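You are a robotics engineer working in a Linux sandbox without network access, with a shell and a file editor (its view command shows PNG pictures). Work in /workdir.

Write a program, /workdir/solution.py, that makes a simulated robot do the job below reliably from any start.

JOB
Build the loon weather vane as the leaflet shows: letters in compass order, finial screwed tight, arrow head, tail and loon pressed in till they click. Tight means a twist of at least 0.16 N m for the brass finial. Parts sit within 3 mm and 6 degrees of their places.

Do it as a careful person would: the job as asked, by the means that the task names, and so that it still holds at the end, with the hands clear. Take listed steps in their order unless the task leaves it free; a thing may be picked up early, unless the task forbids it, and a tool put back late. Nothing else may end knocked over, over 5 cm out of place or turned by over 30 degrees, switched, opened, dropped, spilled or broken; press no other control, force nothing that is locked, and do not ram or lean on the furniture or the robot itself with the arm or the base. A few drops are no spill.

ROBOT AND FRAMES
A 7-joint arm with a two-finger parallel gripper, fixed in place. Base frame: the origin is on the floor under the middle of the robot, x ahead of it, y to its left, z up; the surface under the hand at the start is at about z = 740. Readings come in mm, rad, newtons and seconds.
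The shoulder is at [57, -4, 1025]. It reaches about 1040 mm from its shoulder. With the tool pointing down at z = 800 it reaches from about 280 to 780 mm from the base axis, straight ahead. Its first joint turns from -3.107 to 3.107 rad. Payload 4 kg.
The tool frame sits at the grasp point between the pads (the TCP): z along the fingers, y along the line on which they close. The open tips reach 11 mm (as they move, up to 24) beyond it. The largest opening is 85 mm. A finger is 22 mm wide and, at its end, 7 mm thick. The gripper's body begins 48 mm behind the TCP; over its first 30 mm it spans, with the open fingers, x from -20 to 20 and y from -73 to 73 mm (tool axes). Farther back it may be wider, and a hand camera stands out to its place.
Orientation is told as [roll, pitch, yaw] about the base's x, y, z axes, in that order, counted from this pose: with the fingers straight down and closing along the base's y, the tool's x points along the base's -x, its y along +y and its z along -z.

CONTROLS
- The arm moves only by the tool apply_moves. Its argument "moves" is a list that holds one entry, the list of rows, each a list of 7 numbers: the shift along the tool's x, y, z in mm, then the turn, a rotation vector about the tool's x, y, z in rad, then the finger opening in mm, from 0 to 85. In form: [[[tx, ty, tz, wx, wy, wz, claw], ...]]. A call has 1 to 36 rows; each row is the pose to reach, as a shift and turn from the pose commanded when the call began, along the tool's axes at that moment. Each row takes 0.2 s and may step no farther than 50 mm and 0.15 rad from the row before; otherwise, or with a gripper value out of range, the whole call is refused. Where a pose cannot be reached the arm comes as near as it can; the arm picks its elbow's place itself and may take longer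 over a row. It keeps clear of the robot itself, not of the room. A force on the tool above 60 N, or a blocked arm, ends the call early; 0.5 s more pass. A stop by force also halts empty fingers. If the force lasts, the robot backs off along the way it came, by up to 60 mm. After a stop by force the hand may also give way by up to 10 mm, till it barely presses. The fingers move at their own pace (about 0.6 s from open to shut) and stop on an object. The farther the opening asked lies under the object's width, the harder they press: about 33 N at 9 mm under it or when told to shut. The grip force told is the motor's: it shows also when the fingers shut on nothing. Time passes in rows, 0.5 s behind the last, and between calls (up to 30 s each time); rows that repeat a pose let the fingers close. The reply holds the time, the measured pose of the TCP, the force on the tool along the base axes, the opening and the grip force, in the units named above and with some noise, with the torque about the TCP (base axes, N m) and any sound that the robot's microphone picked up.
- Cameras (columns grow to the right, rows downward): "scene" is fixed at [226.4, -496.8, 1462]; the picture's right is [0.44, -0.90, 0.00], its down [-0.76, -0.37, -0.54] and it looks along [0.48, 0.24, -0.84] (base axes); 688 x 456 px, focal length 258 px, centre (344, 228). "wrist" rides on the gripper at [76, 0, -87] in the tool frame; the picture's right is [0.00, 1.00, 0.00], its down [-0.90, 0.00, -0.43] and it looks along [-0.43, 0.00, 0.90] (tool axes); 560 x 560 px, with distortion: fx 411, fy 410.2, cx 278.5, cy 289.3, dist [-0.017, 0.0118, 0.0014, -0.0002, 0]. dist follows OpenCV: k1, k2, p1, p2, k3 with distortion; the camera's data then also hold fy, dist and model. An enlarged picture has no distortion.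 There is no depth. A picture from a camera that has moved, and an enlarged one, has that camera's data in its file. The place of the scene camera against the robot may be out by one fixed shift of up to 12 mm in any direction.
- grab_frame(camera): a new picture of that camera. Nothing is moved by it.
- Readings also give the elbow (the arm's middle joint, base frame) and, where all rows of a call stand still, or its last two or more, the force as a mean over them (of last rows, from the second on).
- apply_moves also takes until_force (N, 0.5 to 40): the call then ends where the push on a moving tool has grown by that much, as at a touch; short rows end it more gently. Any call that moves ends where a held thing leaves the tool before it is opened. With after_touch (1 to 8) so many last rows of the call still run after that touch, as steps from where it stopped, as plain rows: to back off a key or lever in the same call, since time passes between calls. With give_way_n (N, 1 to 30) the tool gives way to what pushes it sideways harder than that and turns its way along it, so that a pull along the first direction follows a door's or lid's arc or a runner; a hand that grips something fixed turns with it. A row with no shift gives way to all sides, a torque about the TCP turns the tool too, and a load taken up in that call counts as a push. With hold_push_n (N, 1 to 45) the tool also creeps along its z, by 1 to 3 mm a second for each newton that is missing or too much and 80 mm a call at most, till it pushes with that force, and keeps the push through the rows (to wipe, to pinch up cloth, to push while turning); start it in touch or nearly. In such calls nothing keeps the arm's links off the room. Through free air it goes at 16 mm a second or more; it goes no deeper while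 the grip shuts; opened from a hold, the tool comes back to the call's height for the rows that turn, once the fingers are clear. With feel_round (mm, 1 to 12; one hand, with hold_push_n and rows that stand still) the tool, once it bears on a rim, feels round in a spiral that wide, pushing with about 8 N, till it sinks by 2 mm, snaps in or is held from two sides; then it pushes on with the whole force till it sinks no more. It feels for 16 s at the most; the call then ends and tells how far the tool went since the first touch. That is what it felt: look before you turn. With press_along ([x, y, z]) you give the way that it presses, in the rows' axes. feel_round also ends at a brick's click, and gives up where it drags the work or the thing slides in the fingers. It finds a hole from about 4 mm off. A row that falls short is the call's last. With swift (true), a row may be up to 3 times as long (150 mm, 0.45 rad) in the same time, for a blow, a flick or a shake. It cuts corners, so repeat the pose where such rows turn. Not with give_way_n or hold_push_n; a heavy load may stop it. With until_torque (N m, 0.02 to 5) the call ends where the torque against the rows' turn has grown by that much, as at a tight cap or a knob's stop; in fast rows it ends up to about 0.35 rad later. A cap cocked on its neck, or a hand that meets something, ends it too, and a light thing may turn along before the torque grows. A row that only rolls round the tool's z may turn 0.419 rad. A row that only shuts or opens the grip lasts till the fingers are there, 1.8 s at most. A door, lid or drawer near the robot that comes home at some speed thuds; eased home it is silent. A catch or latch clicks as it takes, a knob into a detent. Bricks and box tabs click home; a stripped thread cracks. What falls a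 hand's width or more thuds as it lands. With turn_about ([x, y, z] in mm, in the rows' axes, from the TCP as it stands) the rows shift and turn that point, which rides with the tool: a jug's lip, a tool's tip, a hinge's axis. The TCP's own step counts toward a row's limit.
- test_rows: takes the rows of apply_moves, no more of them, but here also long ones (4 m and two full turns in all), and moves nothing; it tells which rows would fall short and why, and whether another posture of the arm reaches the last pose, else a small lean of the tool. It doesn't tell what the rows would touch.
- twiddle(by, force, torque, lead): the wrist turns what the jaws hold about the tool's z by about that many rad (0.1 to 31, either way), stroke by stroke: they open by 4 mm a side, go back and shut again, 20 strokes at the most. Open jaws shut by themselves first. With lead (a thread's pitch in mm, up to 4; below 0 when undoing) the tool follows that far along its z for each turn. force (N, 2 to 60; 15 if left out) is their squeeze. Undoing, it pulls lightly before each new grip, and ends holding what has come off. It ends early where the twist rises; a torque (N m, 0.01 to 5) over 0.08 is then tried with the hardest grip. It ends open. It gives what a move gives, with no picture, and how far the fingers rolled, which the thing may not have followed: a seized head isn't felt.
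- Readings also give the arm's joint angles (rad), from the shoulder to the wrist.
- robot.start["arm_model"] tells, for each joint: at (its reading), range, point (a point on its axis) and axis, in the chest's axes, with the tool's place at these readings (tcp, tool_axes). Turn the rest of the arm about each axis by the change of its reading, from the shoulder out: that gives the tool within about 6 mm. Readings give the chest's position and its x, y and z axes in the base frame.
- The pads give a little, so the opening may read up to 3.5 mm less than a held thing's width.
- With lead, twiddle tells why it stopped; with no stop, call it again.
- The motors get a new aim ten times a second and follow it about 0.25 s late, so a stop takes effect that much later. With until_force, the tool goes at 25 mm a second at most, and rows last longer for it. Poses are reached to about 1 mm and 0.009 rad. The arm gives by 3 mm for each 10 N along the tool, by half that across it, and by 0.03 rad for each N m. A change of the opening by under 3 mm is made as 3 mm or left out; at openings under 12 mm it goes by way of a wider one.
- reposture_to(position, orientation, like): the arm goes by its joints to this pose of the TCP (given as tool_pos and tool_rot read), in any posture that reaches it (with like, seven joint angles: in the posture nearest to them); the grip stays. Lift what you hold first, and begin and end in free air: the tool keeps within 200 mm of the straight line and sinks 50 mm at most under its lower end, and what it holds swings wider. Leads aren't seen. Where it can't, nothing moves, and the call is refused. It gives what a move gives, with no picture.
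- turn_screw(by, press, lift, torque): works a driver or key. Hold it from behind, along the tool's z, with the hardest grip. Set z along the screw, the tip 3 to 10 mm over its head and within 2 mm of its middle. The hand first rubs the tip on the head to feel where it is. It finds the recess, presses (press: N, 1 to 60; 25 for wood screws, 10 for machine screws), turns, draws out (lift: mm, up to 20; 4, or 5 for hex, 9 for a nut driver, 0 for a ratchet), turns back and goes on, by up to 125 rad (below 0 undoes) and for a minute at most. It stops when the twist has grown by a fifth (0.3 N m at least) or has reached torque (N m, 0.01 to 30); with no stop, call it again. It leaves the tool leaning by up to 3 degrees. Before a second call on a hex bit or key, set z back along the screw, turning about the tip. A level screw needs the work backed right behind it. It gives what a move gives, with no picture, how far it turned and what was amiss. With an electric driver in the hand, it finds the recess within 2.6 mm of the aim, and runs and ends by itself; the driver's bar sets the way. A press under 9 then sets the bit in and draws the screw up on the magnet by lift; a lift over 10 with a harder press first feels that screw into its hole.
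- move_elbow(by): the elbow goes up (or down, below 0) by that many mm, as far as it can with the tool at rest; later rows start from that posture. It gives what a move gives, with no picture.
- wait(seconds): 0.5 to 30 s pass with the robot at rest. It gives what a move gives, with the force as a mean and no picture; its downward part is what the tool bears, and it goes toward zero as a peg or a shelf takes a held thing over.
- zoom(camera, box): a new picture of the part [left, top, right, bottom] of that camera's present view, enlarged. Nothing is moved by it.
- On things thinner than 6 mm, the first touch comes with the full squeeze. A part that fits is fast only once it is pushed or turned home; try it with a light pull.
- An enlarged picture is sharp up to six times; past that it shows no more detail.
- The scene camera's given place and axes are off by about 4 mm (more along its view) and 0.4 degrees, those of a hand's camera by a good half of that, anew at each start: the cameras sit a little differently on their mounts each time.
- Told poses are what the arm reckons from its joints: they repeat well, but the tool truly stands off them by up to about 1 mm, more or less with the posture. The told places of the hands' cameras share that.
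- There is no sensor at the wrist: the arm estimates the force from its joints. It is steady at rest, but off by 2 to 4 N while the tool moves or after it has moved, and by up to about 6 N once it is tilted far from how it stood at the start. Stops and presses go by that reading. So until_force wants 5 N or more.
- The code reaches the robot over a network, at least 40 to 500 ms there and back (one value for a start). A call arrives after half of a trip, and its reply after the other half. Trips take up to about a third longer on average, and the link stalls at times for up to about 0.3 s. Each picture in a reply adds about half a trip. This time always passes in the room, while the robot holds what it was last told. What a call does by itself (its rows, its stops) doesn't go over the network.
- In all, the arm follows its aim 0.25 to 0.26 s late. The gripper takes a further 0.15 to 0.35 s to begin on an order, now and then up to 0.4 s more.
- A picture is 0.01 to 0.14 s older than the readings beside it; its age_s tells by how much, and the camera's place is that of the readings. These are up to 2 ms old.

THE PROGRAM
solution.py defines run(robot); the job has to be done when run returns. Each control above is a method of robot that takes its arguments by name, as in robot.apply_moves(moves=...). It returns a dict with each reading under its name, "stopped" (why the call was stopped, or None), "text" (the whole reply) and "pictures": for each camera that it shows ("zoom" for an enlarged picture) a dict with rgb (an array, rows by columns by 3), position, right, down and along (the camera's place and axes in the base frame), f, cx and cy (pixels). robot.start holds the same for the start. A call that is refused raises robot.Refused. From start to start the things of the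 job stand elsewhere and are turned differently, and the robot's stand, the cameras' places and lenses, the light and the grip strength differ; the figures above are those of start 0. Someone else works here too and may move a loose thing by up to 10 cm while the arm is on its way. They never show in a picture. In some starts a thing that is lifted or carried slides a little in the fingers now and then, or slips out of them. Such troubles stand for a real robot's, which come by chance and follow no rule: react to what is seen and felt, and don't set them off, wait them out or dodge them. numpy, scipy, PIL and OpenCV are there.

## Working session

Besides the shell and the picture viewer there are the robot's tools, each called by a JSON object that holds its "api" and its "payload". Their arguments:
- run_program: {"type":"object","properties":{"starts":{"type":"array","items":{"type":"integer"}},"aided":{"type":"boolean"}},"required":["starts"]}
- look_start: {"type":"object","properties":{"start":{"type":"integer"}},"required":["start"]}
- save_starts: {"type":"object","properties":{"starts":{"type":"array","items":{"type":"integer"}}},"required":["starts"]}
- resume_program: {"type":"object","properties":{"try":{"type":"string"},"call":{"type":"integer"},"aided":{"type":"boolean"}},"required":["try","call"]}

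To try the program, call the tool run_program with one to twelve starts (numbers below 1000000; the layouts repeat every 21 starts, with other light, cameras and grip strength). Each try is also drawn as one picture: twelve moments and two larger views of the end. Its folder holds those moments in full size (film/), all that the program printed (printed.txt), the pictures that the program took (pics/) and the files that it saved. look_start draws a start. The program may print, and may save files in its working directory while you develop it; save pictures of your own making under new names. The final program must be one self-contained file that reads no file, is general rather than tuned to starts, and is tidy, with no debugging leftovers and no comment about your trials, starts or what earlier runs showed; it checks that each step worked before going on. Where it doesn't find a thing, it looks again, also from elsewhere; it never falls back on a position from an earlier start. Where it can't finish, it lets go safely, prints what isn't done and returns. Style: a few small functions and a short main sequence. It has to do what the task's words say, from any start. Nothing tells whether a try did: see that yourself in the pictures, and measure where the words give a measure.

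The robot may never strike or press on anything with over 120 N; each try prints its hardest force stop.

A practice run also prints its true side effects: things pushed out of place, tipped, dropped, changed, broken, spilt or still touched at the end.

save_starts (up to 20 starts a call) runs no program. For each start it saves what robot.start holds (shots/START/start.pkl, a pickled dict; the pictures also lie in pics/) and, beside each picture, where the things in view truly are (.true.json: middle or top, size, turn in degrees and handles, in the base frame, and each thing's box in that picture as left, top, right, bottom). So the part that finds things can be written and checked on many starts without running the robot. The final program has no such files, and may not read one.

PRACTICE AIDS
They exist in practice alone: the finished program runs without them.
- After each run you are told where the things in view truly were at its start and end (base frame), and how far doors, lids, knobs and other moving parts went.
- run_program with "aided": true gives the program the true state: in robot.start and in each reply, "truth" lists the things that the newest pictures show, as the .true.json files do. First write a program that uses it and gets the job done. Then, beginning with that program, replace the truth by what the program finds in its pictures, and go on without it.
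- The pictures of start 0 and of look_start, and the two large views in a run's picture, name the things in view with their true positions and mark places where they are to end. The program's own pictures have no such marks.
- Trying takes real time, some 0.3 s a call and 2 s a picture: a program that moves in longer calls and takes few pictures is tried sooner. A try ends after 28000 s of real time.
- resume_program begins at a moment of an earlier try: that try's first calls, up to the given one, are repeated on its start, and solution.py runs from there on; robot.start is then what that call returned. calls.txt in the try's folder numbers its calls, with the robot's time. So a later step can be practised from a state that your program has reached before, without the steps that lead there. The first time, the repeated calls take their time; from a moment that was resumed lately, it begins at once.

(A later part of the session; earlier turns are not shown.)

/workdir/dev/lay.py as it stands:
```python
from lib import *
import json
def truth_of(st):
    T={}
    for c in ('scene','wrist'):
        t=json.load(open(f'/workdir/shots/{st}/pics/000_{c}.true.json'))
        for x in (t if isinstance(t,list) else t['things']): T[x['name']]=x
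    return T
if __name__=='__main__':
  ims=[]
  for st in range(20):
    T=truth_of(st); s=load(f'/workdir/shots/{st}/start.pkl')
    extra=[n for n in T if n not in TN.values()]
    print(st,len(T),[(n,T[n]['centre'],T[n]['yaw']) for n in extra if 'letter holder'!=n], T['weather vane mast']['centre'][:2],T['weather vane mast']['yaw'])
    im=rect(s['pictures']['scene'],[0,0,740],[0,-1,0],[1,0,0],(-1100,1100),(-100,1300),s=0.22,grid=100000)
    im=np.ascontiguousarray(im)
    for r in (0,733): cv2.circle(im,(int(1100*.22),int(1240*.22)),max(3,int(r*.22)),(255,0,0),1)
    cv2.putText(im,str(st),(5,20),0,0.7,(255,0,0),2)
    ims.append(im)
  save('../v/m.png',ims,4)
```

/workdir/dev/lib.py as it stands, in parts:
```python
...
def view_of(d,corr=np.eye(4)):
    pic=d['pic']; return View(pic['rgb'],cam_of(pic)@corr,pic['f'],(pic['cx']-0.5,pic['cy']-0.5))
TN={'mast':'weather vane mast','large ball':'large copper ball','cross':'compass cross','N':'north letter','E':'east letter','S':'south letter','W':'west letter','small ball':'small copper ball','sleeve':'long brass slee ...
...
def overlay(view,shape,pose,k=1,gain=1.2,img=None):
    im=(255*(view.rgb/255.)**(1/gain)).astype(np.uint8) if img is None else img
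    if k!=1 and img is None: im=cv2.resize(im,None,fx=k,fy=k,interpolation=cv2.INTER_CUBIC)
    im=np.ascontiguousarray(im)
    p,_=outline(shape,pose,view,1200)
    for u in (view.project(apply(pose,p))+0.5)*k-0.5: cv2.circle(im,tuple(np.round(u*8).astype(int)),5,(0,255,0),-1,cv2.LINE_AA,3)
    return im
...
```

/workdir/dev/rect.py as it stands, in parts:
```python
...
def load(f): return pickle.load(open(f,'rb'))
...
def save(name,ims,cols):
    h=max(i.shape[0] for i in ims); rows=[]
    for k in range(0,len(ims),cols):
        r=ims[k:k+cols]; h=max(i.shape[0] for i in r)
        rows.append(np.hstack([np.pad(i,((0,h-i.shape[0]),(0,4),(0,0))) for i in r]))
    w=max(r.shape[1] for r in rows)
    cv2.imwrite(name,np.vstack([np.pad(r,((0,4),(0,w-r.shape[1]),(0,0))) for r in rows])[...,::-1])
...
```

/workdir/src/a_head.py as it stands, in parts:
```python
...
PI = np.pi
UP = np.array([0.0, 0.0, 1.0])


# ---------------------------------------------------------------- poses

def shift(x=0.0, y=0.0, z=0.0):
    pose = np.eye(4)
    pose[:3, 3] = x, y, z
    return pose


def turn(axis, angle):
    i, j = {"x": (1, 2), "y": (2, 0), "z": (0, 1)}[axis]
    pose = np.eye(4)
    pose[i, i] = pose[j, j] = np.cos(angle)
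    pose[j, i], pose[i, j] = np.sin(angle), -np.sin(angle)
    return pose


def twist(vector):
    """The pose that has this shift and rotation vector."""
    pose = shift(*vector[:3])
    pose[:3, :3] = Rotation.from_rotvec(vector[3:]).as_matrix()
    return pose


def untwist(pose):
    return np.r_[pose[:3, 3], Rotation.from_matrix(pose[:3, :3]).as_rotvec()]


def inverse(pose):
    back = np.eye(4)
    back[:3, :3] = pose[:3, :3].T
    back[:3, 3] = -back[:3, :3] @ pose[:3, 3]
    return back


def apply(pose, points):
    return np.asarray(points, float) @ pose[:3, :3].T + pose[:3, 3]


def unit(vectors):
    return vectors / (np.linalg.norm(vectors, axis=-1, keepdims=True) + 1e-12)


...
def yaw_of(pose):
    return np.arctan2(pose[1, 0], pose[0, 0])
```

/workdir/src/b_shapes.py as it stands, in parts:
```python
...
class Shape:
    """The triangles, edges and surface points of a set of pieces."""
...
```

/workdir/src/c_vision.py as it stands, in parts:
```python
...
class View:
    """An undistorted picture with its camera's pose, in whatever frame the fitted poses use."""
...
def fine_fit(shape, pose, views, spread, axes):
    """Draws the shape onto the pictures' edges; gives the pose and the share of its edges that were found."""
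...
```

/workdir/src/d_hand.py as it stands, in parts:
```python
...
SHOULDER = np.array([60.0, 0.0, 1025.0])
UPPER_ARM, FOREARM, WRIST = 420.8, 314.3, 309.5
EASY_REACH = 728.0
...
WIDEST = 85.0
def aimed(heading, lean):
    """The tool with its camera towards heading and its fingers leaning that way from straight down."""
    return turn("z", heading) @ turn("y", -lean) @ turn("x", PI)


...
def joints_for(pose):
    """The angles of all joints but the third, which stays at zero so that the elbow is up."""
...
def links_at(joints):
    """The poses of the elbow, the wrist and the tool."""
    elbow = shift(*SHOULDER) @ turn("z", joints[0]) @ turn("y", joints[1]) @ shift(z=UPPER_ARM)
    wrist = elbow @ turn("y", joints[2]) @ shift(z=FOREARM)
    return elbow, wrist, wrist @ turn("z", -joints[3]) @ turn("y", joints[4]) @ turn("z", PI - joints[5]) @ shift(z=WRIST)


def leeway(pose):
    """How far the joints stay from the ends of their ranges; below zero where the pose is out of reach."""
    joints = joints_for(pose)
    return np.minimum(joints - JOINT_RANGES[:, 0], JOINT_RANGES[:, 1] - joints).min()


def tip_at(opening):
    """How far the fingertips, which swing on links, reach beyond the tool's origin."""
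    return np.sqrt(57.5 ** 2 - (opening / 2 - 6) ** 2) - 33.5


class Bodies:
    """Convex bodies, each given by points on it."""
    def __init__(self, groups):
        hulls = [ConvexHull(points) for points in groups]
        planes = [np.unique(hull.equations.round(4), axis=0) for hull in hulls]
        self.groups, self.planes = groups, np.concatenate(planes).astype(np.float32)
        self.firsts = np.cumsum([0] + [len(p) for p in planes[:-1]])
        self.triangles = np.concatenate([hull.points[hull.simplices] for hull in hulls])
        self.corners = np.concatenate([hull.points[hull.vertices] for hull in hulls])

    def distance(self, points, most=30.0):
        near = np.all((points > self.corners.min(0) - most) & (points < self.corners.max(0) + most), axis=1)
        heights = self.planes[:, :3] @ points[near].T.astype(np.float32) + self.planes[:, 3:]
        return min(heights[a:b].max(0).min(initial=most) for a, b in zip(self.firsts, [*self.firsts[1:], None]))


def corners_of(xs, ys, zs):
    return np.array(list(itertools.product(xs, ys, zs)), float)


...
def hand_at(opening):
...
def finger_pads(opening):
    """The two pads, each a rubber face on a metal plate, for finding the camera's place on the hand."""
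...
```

View /workdir/v/m.png

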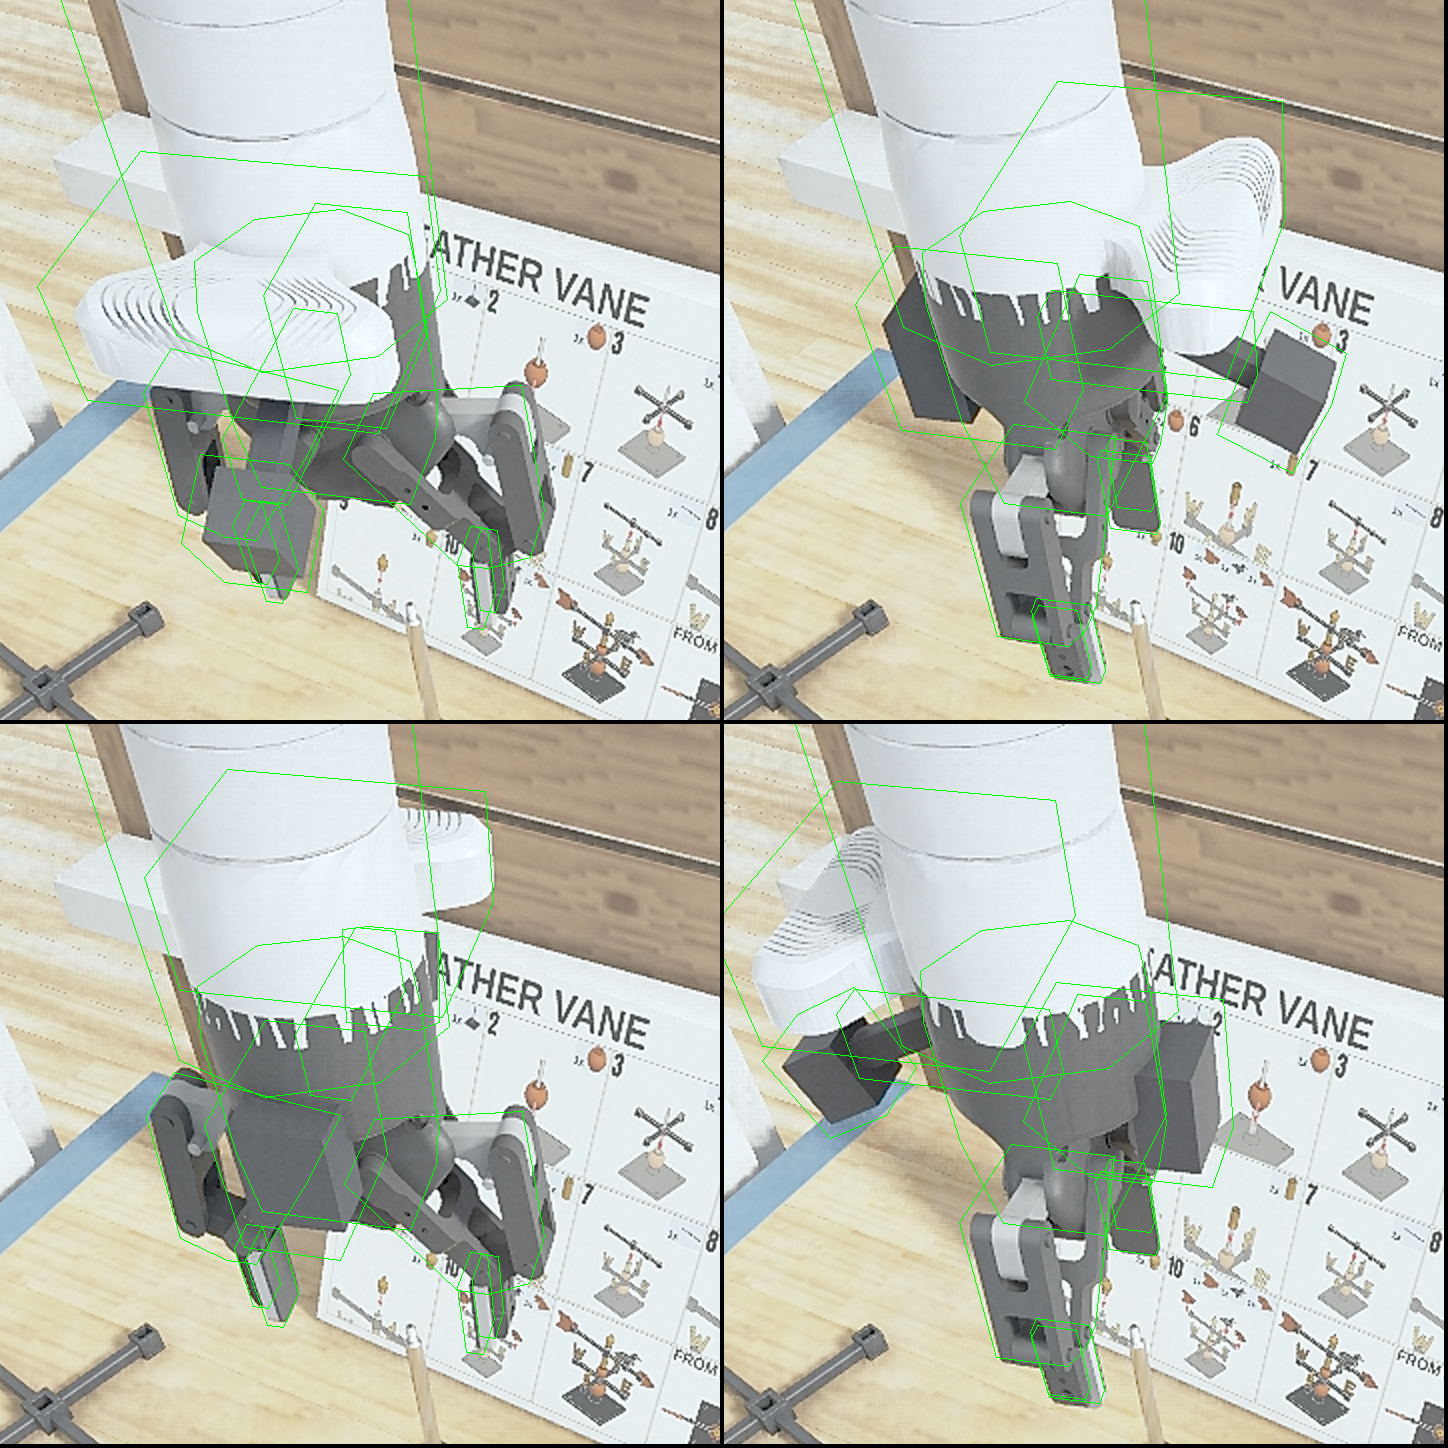

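```bash
cd /workdir && python - <<'EOF'
s=open('src/d_hand.py').read()
a=s.index('    def distance(self, points'); b=s.index('def corners_of')
s=s[:a]+'''    def distances(self, points, most):
        near = np.all((points > self.corners.min(0) - most) & (points < self.corners.max(0) + most), axis=1)
        heights = self.planes[:, :3] @ points[near].T.astype(np.float32) + self.planes[:, 3:]
        distances = np.full(len(points), most)
        distances[near] = np.min([body.max(0) for body in np.split(heights, self.splits)], axis=0, initial=most)
        return distances


'''+s[b:]
s=s.replace("self.firsts = np.cumsum([0] + [len(p) for p in planes[:-1]])","self.splits = np.cumsum([len(p) for p in planes[:-1]])")
open('src/d_hand.py','w').write(s)
EOF
cat > src/e_plan.py <<'EOF'
# ---------------------------------------------------------------- choosing grasps and routes

class Obstacles:
    """The things that have been seen, the table's top, and the wall and fence beyond the table's edges."""

    def __init__(self, things, without=None):
        clouds = [apply(pose, SHAPES[name.split(":")[0]].points) for name, pose in things.items()
                  if name not in (without, "table")]
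        self.points, self.firsts = np.concatenate(clouds), np.cumsum([0] + [len(c) for c in clouds[:-1]])
        self.to_table = inverse(things["table"])

    def gaps(self, tool, bodies, most=30.0):
        """How near the bodies and the forearm come to each obstacle; the last is the table's top."""
        distances = bodies.distances(apply(inverse(tool), self.points), most)
        along = apply(inverse(links_at(joints_for(tool))[1]), self.points)
        along[:, 2] -= np.clip(along[:, 2], -FOREARM, 0)
        distances = np.minimum(distances, np.sqrt(np.sum(along * along, 1)) - 55)
        corners = apply(self.to_table @ tool, bodies.corners)
        return np.r_[np.minimum.reduceat(distances, self.firsts), TABLE_SIZE[1] / 2 - corners[:, 1].max(),
                     TABLE_SIZE[0] / 2 - corners[:, 0].max(), corners[:, 2].min()]

    def awkwardness(self, tools, opening):
        """A cost for working at these poses; infinite where one is out of reach or touches something."""
        spare = min(leeway(tool) for tool in tools)
        gaps = np.inf
        for tool in tools if spare > 0 else ():
            gaps = np.minimum(gaps, self.gaps(tool, hand_at(opening)))
            if gaps.min() < 0.8:
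                return np.inf
        if spare <= 0:
            return np.inf
        return np.sum(np.maximum(1 - gaps[:-1] / 25, 0) ** 3) + max(1 - spare / 0.4, 0) ** 2


@dataclass
class Grasp:
    tool: np.ndarray
    width: float
    cost: float


def pinches(width, point, floor, headings, leans, best_lean=0.0, cost=0.0):
    """Grasps with the pads on a point of the part and their lowest corner no lower than floor."""
    grasps = []
    for heading, lean in itertools.product(headings, leans):
        inset = min((point[2] - floor - 11 * abs(np.sin(lean))) / np.cos(lean), 11 if width > 15 else 17)
        tool = shift(*point) @ aimed(heading, lean) @ shift(z=inset - tip_at(width))
        grasps.append(Grasp(tool, width, cost + 0.4 * abs(lean - best_lean)))
    return grasps


LEANS = np.arange(-6, 9) * 0.14
ENDS = (0, PI)
GRASPS = {
    "large ball": pinches(53, (0, 0, 25.5), 3, [0], LEANS, 0.9),
    "cross": [grasp for x in (30, 48, 66) for grasp in pinches(10, (x, 0, 12), 2, ENDS, LEANS, 0, x / 80)],
    **{name: pinches(7.6, (0, 0, 28), 11, ENDS, LEANS[2:-4]) for name in "NESW"},
    "small ball": pinches(37, (0, 0, 17.5), 2.5, [0], LEANS, 0.6),
    "sleeve": pinches(20, (0, 0, 26), 3, [0], LEANS, 0.5),
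    "shaft": [grasp for x in (-29, 29) for grasp in pinches(8, (x, 0, 11), 2, ENDS, LEANS)]
    + pinches(24, (0, 0, 25), 16, np.arange(12) * PI / 6, LEANS[6:12], 0, 1),
    "ring": pinches(22, (0, 0, 7), 1.5, [0], LEANS[4:12]),
    "finial": pinches(27, (0, 0, 21), 2, [0], LEANS),
    "tail": pinches(10, (0, 0, 6), 1.5, ENDS, LEANS[4:9]),
    "loon": pinches(12, (-3, 0, 20), 9, ENDS, LEANS[3:10]),
    "head": pinches(10, (0, 0, 6), 1.5, ENDS, LEANS[4:9]),
}
TURNS = {"large ball": 24, "cross": 4, "small ball": 24, "sleeve": 24, "ring": 24, "finial": 24}
FINGER_ROOM, RELEASE_ROOM, STANDOFF = 14, 7, 55


def turned_alike(name, pose):
    """The poses in which the part looks the same and stands the same way up."""
    count = TURNS.get(name, 1) if pose[2, 2] > 0.9 else 1
    return [pose @ turn("z", 2 * PI * k / count) for k in range(count)]


def backed_off(tool, distance=STANDOFF):
    return tool @ shift(z=-distance)


def picking_cost(obstacles, pose, grasp):
    tool = pose @ grasp.tool
    return obstacles.awkwardness([tool, backed_off(tool, 25), backed_off(tool), shift(z=35) @ tool],
                                 grasp.width + FINGER_ROOM)


def placing_cost(obstacles, pose, grasp, rise):
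    tool = pose @ grasp.tool
    tools = [shift(z=z) @ tool for z in np.linspace(0, rise, 2 + int(rise / 50))]
    return obstacles.awkwardness(tools + [backed_off(tool, 20), backed_off(tool, 40)], grasp.width + RELEASE_ROOM)


def cheapest(options, cost):
    costs = [cost(option) for option in options]
    return min(costs), options[int(np.argmin(costs))]


def choose_grasp(things, name, seats, rise):
    """The easiest way to take the part and lower it by rise onto one of the seats: cost, grasp, its pose, the seat."""
    obstacles, plans = Obstacles(things, name), []
    for grasp in sorted(GRASPS[name], key=lambda grasp: grasp.cost):
        if plans and grasp.cost > min(plan[0] for plan in plans):
            break
        picking, pose = cheapest(turned_alike(name, things[name]), lambda pose: picking_cost(obstacles, pose, grasp))
        if picking < np.inf:
            placing, seat = cheapest(seats, lambda seat: placing_cost(obstacles, seat, grasp, rise))
            plans.append((grasp.cost + picking + placing, grasp, pose, seat))
    return min(plans, key=lambda plan: plan[0], default=(np.inf, None, None, None))


def between(start, goal, step=45.0, angle=0.14):
    """The poses of a straight move, without its start."""
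    change = untwist(inverse(start) @ goal)
    count = int(max(np.linalg.norm(change[:3]) / step, np.linalg.norm(change[3:]) / angle)) + 1
    return [start @ twist(change * k / count) for k in range(1, count + 1)]


def raised(tool, height):
    """The pose lifted to this height and drawn towards the shoulder as far as the reach demands."""
    tool = shift(z=max(height - tool[2, 3], 0)) @ tool
    wrist = apply(tool, (0, 0, -WRIST)) - SHOULDER
    excess = np.hypot(*wrist[:2]) - np.sqrt(EASY_REACH ** 2 - wrist[2] ** 2)
    return shift(*-max(excess, 0) * unit(wrist[:2])) @ tool


def climb(tool, height):
    return [raised(tool, z) for z in np.linspace(tool[2, 3], height, 2 + int(abs(height - tool[2, 3]) / 35))[1:]
            if z > tool[2, 3]]


def sweep(start, goal):
    """The poses of a move in which all joints turn evenly, with both ends."""
    first, last = joints_for(start), joints_for(goal)
    for count in itertools.count(int(np.abs(last - first).max() / 0.14) + 2):
        tools = [links_at(joints)[2] for joints in np.linspace(first, last, count)]
        if all(len(between(a, b)) == 1 for a, b in zip(tools, tools[1:])):
            return tools


def find_route(obstacles, bodies, start, goal):
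    """The lowest way up, across and down that keeps clear of everything, or else the clearest one."""
    wanted = np.minimum(np.minimum(obstacles.gaps(start, bodies), obstacles.gaps(goal, bodies)) - 1, 25)
    near = np.linalg.norm(start[:3, 3] - goal[:3, 3]) < 120
    routes = []
    for height in np.arange(0 if near else 6, 13) * 35 - obstacles.to_table[2, 3]:
        up, down = [start] + climb(start, height), [goal] + climb(goal, height)
        route = up[1:-1] + sweep(up[-1], down[-1]) + down[-2::-1]
        routes.append((min(np.min(obstacles.gaps(tool, bodies) - wanted) for tool in route), route))
        if routes[-1][0] >= 0:
            break
    shortfall, route = max(routes, key=lambda route: route[0])
    if min(obstacles.gaps(tool, bodies).min() for tool in route) < min(wanted.min(), 3):
        raise Setback("no clear way for the arm")
    return route


EOF
cat > src/f_arm.py <<'EOF'
# ---------------------------------------------------------------- the robot

class Arm:
    """The robot, with what it knows of the things around it and of the part in its fingers."""

    def __init__(self, robot):
        self.robot, self.reading, self.opening = robot, robot.start, WIDEST
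        self.mount = inverse(self.tool) @ camera_of(robot.start["pictures"]["wrist"])
        self.lens = robot.start["pictures"]["wrist"]
        self.things, self.held, self.in_hand = {}, None, None

    @property
    def tool(self):
        pose = shift(*self.reading["tool_pos"])
        pose[:3, :3] = Rotation.from_euler("xyz", self.reading["tool_rot"]).as_matrix()
        return pose @ turn("y", PI)

    @property
    def width(self):
        return self.reading["grip_width"]

    def follow(self, tools, **options):
        """Moves through these poses; tells whether the last was reached without a stop."""
        tools = [step for a, b in zip([self.tool] + tools, tools) for step in between(a, b, 48, 0.145)]
        for first in range(0, len(tools), 36):
            rows = [[*untwist(inverse(self.tool) @ tool), self.opening] for tool in tools[first:first + 36]]
            self.reading = self.robot.apply_moves(moves=[np.array(rows).tolist()], **options)
            if self.reading["stopped"]:
                return False
        return True

    def slide(self, goal, step=45.0, **options):
        return self.follow(between(self.tool, goal, step), **options)

    def settle(self, goal, tolerance=0.5):
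        for _ in range(4):
            error = untwist(inverse(self.tool) @ goal)
            if np.linalg.norm(error[:3]) < tolerance and np.linalg.norm(error[3:]) < 0.008:
                return
            self.slide(goal)

    def bodies(self):
        hand = hand_at(round(self.width))
        return Bodies(hand.groups + [apply(self.in_hand, SHAPES[self.held].points)]) if self.held else hand

    def travel(self, goal):
        if not self.follow(find_route(Obstacles(self.things, self.held), self.bodies(), self.tool, goal)):
            raise Setback(f"stopped on the way: {self.reading['stopped']}")
        self.straighten(goal)

    def straighten(self, goal):
        """Brings the arm back to the posture that the plans assume, if it has strayed from it."""
        joints = np.insert(joints_for(goal), 2, 0.0)
        elbow = links_at(joints_for(goal))[0][:3, 3]
        if (np.linalg.norm(self.reading["elbow"] - elbow) > 120 or np.linalg.norm(self.tool[:3, 3] - goal[:3, 3]) > 5
                or np.abs(self.reading["joint angles"] - joints)[4:].max() > 1.2):
            angles = Rotation.from_matrix((goal @ turn("y", PI))[:3, :3]).as_euler("xyz")
            self.reading = self.robot.reposture_to(position=goal[:3, 3].tolist(), orientation=angles.tolist(),
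                                                   like=joints.tolist())

    def grip(self, opening):
        self.opening = min(opening, WIDEST)
        self.reading = self.robot.apply_moves(moves=[[[0, 0, 0, 0, 0, 0, self.opening]] * 2])

    def look(self, point=None, size=None):
        """An undistorted picture from the hand's camera: all of it, or size mm around a point."""
        camera, side = self.tool @ self.mount, len(self.lens["rgb"])
        middle, half = np.full(2, side / 2), side / 2
        if point is not None:
            local = apply(inverse(camera), point)
            half = np.clip(self.lens["f"] * size / 2 / local[2], side / 12, side / 2)
            middle = self.lens["f"] * local[:2] / local[2] + (self.lens["cx"], self.lens["cy"])
            middle = np.clip(middle, half, side - half)
        box = np.clip(np.r_[middle - half, middle + half], 0, side)
        picture = self.robot.zoom(camera="wrist", box=box.tolist())["pictures"]["zoom"]
        return View(picture["rgb"], camera, picture["f"], (picture["cx"] - 0.5, picture["cy"] - 0.5))

    def screens(self, without):
        """The triangles of the hand and of all things but one."""
        if self.held:
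            self.things[self.held] = self.tool @ self.in_hand
        return np.concatenate([apply(self.tool, hand_at(round(self.width)).triangles)] + [
            apply(pose, SHAPES[name.split(":")[0]].triangles) for name, pose in self.things.items()
            if name not in (without, "table")])

    def calibrate(self):
        """Finds the camera's true place on the hand from its view of the open pads."""
        tool, pads = self.tool, finger_pads(self.width)
        views = [self.look(apply(tool, (3, y, -3)), 55) for y in (-45, 45)]
        pose, share = fit(pads, tool, views, (4, 4, 4, 0, 0, 0))
        for _ in range(2):
            pose, share = fine_fit(pads, pose, views, np.array([3, 3, 3, 0.01, 0.01, 0.01]), np.eye(3))
        if share > 0.7:
            self.mount = inverse(pose) @ tool @ self.mount
        return share > 0.7


def camera_of(picture):
    pose = shift(*picture["position"])
    pose[:3, :3] = Rotation.from_matrix(np.array([picture[k] for k in ("right", "down", "along")]).T).as_matrix()
    return pose


EOF
python - <<'EOF'
s=open('/workdir/src/a_head.py').read()
s=s.replace('''UP = np.array([0.0, 0.0, 1.0])
''','''UP = np.array([0.0, 0.0, 1.0])
TABLE_TOP, TABLE_SIZE = 740.0, (715.0, 1240.0)


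class Setback(Exception):
    """A step did not go as planned."""
''')
open('/workdir/src/a_head.py','w').write(s)
EOF
cd dev; python - <<'EOF'
from lib import *
for f in sorted(glob.glob('../runs/004_start2/*.pkl'))[:40]:
    d=load(f); print(f,d['p'] if 'p' in d else '', )
print([ (n,t) for n,t in d['truth'].items() if n not in TN.values()])
EOF
```

```text
../runs/004_start2/leaf.pkl [ 605.8  180.  1016.4]
../runs/004_start2/mast770.pkl [305.6 304.6 998. ]
../runs/004_start2/mast830.pkl [305.6 304.6 998. ]
../runs/004_start2/mast890.pkl [305.6 304.6 998. ]
../runs/004_start2/mast960.pkl [305.6 304.6 998. ]
../runs/004_start2/mast_all.pkl [305.6 304.6 998. ]
../runs/004_start2/mast_top.pkl [ 481.7  304.6 1062.6]
../runs/004_start2/mast_top2.pkl [ 512.9  305.4 1061.7]
../runs/004_start2/mast_top3.pkl [ 512.9  305.4 1061.7]
[('letter holder', {'name': 'letter holder', 'centre': [335.0, 510.0, 752.0], 'size': [270.0, 44.0, 25.0], 'yaw': -90.0, 'tilt': 0, 'foot_top_z': [740.0, 765.0]}), ('ornament holder', {'name': 'ornament holder', 'centre': [451.0, 51.0, 763.0], 'size': [260.0, 44.0, 46.0], 'yaw': -82.0, 'tilt': 0, 'foot_top_z': [740.0, 786.0]})]
```

```bash
cd /workdir/dev; grep -rl -i "leaflet" ../runs/*/*.txt ../shots/*/pics/*.true.json 2>/dev/null | head -30; python - <<'EOF'
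from lay import *
for st in range(20):
  for c in ('scene','wrist'):
    t=json.load(open(f'/workdir/shots/{st}/pics/000_{c}.true.json'))
    for x in (t if isinstance(t,list) else t['things']):
        if x['name'] not in TN.values() and 'holder' not in x['name']: print(st,c,x)
seen=set()
for f in glob.glob('../runs/*/*.pkl'):
    d=load(f)
    for n,t in d.get('truth',{}).items():
        k=(f.split('/')[2],n)
        if n not in TN.values() and 'holder' not in n and k not in seen: seen.add(k); print(k,t)
EOF
ls ../runs/009_start2 | head -60 | tr '\n' ' '
```

```text
('006_start0', 'leaflet') {'name': 'leaflet', 'centre': [857.0, -173.0, 873.0], 'size': [420.0, 193.0, 265.0], 'yaw': -93.0, 'tilt': 0, 'foot_top_z': [740.0, 1005.0]}
('007_start2', 'leaflet') {'name': 'leaflet', 'centre': [832.0, 153.0, 873.0], 'size': [420.0, 193.0, 265.0], 'yaw': -91.0, 'tilt': 0, 'foot_top_z': [740.0, 1005.0]}
('004_start2', 'leaflet') {'name': 'leaflet', 'centre': [821.0, 154.0, 873.0], 'size': [420.0, 193.0, 265.0], 'yaw': -90.0, 'tilt': 0, 'foot_top_z': [740.0, 1005.0]}
cal0.pkl cal0.png cal1.pkl cal1.png cal10.pkl cal10.png cal11.pkl cal11.png cal12.pkl cal12.png cal13.pkl cal13.png cal2.pkl cal2.png cal3.pkl cal3.png cal4.pkl cal4.png cal5.pkl cal5.png cal6.pkl cal6.png cal7.pkl cal7.png cal8.pkl cal8.png cal9.pkl cal9.png calls.txt film film.png fin14_85_-1.pkl fin14_85_-1.png fin14_85_1.pkl fin14_85_1.png fin15_50_-1.pkl fin15_50_-1.png fin15_50_1.pkl fin15_50_1.png fin16_20_0.pkl fin16_20_0.png fin17_0_0.pkl fin17_0_0.png fin18_85_-1.pkl fin18_85_-1.png fin18_85_1.pkl fin18_85_1.png pics printed.txt solution.py 
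```

```bash
cd /workdir/dev; cat > leaf.py <<'EOF'
from lib import *
board=apply(shift(0,-95,1)@turn('x',-0.47),box(420,2,0,297))
sh=Shape([board,box(420,193,0,2)])
tb=Shape([box(715,1240,-1,0),apply(shift(0,598,0),box(715,44,-1,0)),apply(shift(0,-598,0),box(715,44,-1,0))])
ims=[]
for st,c,yaw,tc in ((0,(857,-173),-93,(650,-205)),(2,(821,154),-90,(595,240))):
    s=load(f'../shots/{st}/start.pkl'); pic=s['pictures']['scene']; v=view_of(dict(pic=pic))
    P=shift(*c,740)@turn('z',np.radians(yaw)); P,q=fit(sh,P,[v],[20,20,0,0,0,0.01]); print(P[:3,3],q)
    im=overlay(v,sh,P,2)
    P,q=fit(tb,shift(*tc,740),[v],[30,30,0,0,0,0.02]); print(P[:3,3],q,yaw_of(P))
    ims.append(overlay(v,tb,P,2,img=im))
d=load('../runs/004_start2/leaf.pkl'); v=view_of(d); ims.append(overlay(v,sh,shift(821,154,740)@turn('z',-PI/2)))
d=load('../runs/006_start0/hand0.pkl'); v=view_of(d); P,q=fit(sh,shift(857,-173,740)@turn('z',np.radians(-93)),[v],[20,20,0,0,0,0.01]); ims.append(overlay(v,sh,P))
save('../v/m.png',[ims[0][:700,200:1150],ims[1][:800,250:1376]]+ims[2:],2)
EOF
python leaf.py
```

```text
[ 868.477 -168.001  740.   ] 0.5671641791044776
[ 649.681 -210.575  740.   ] 0.7628032345013477 0.0025253399330401227
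[822.596 159.333 740.   ] 0.808955223880597
[599.455 251.271 740.   ] 0.6502347417840375 -0.00048428935376841544
```

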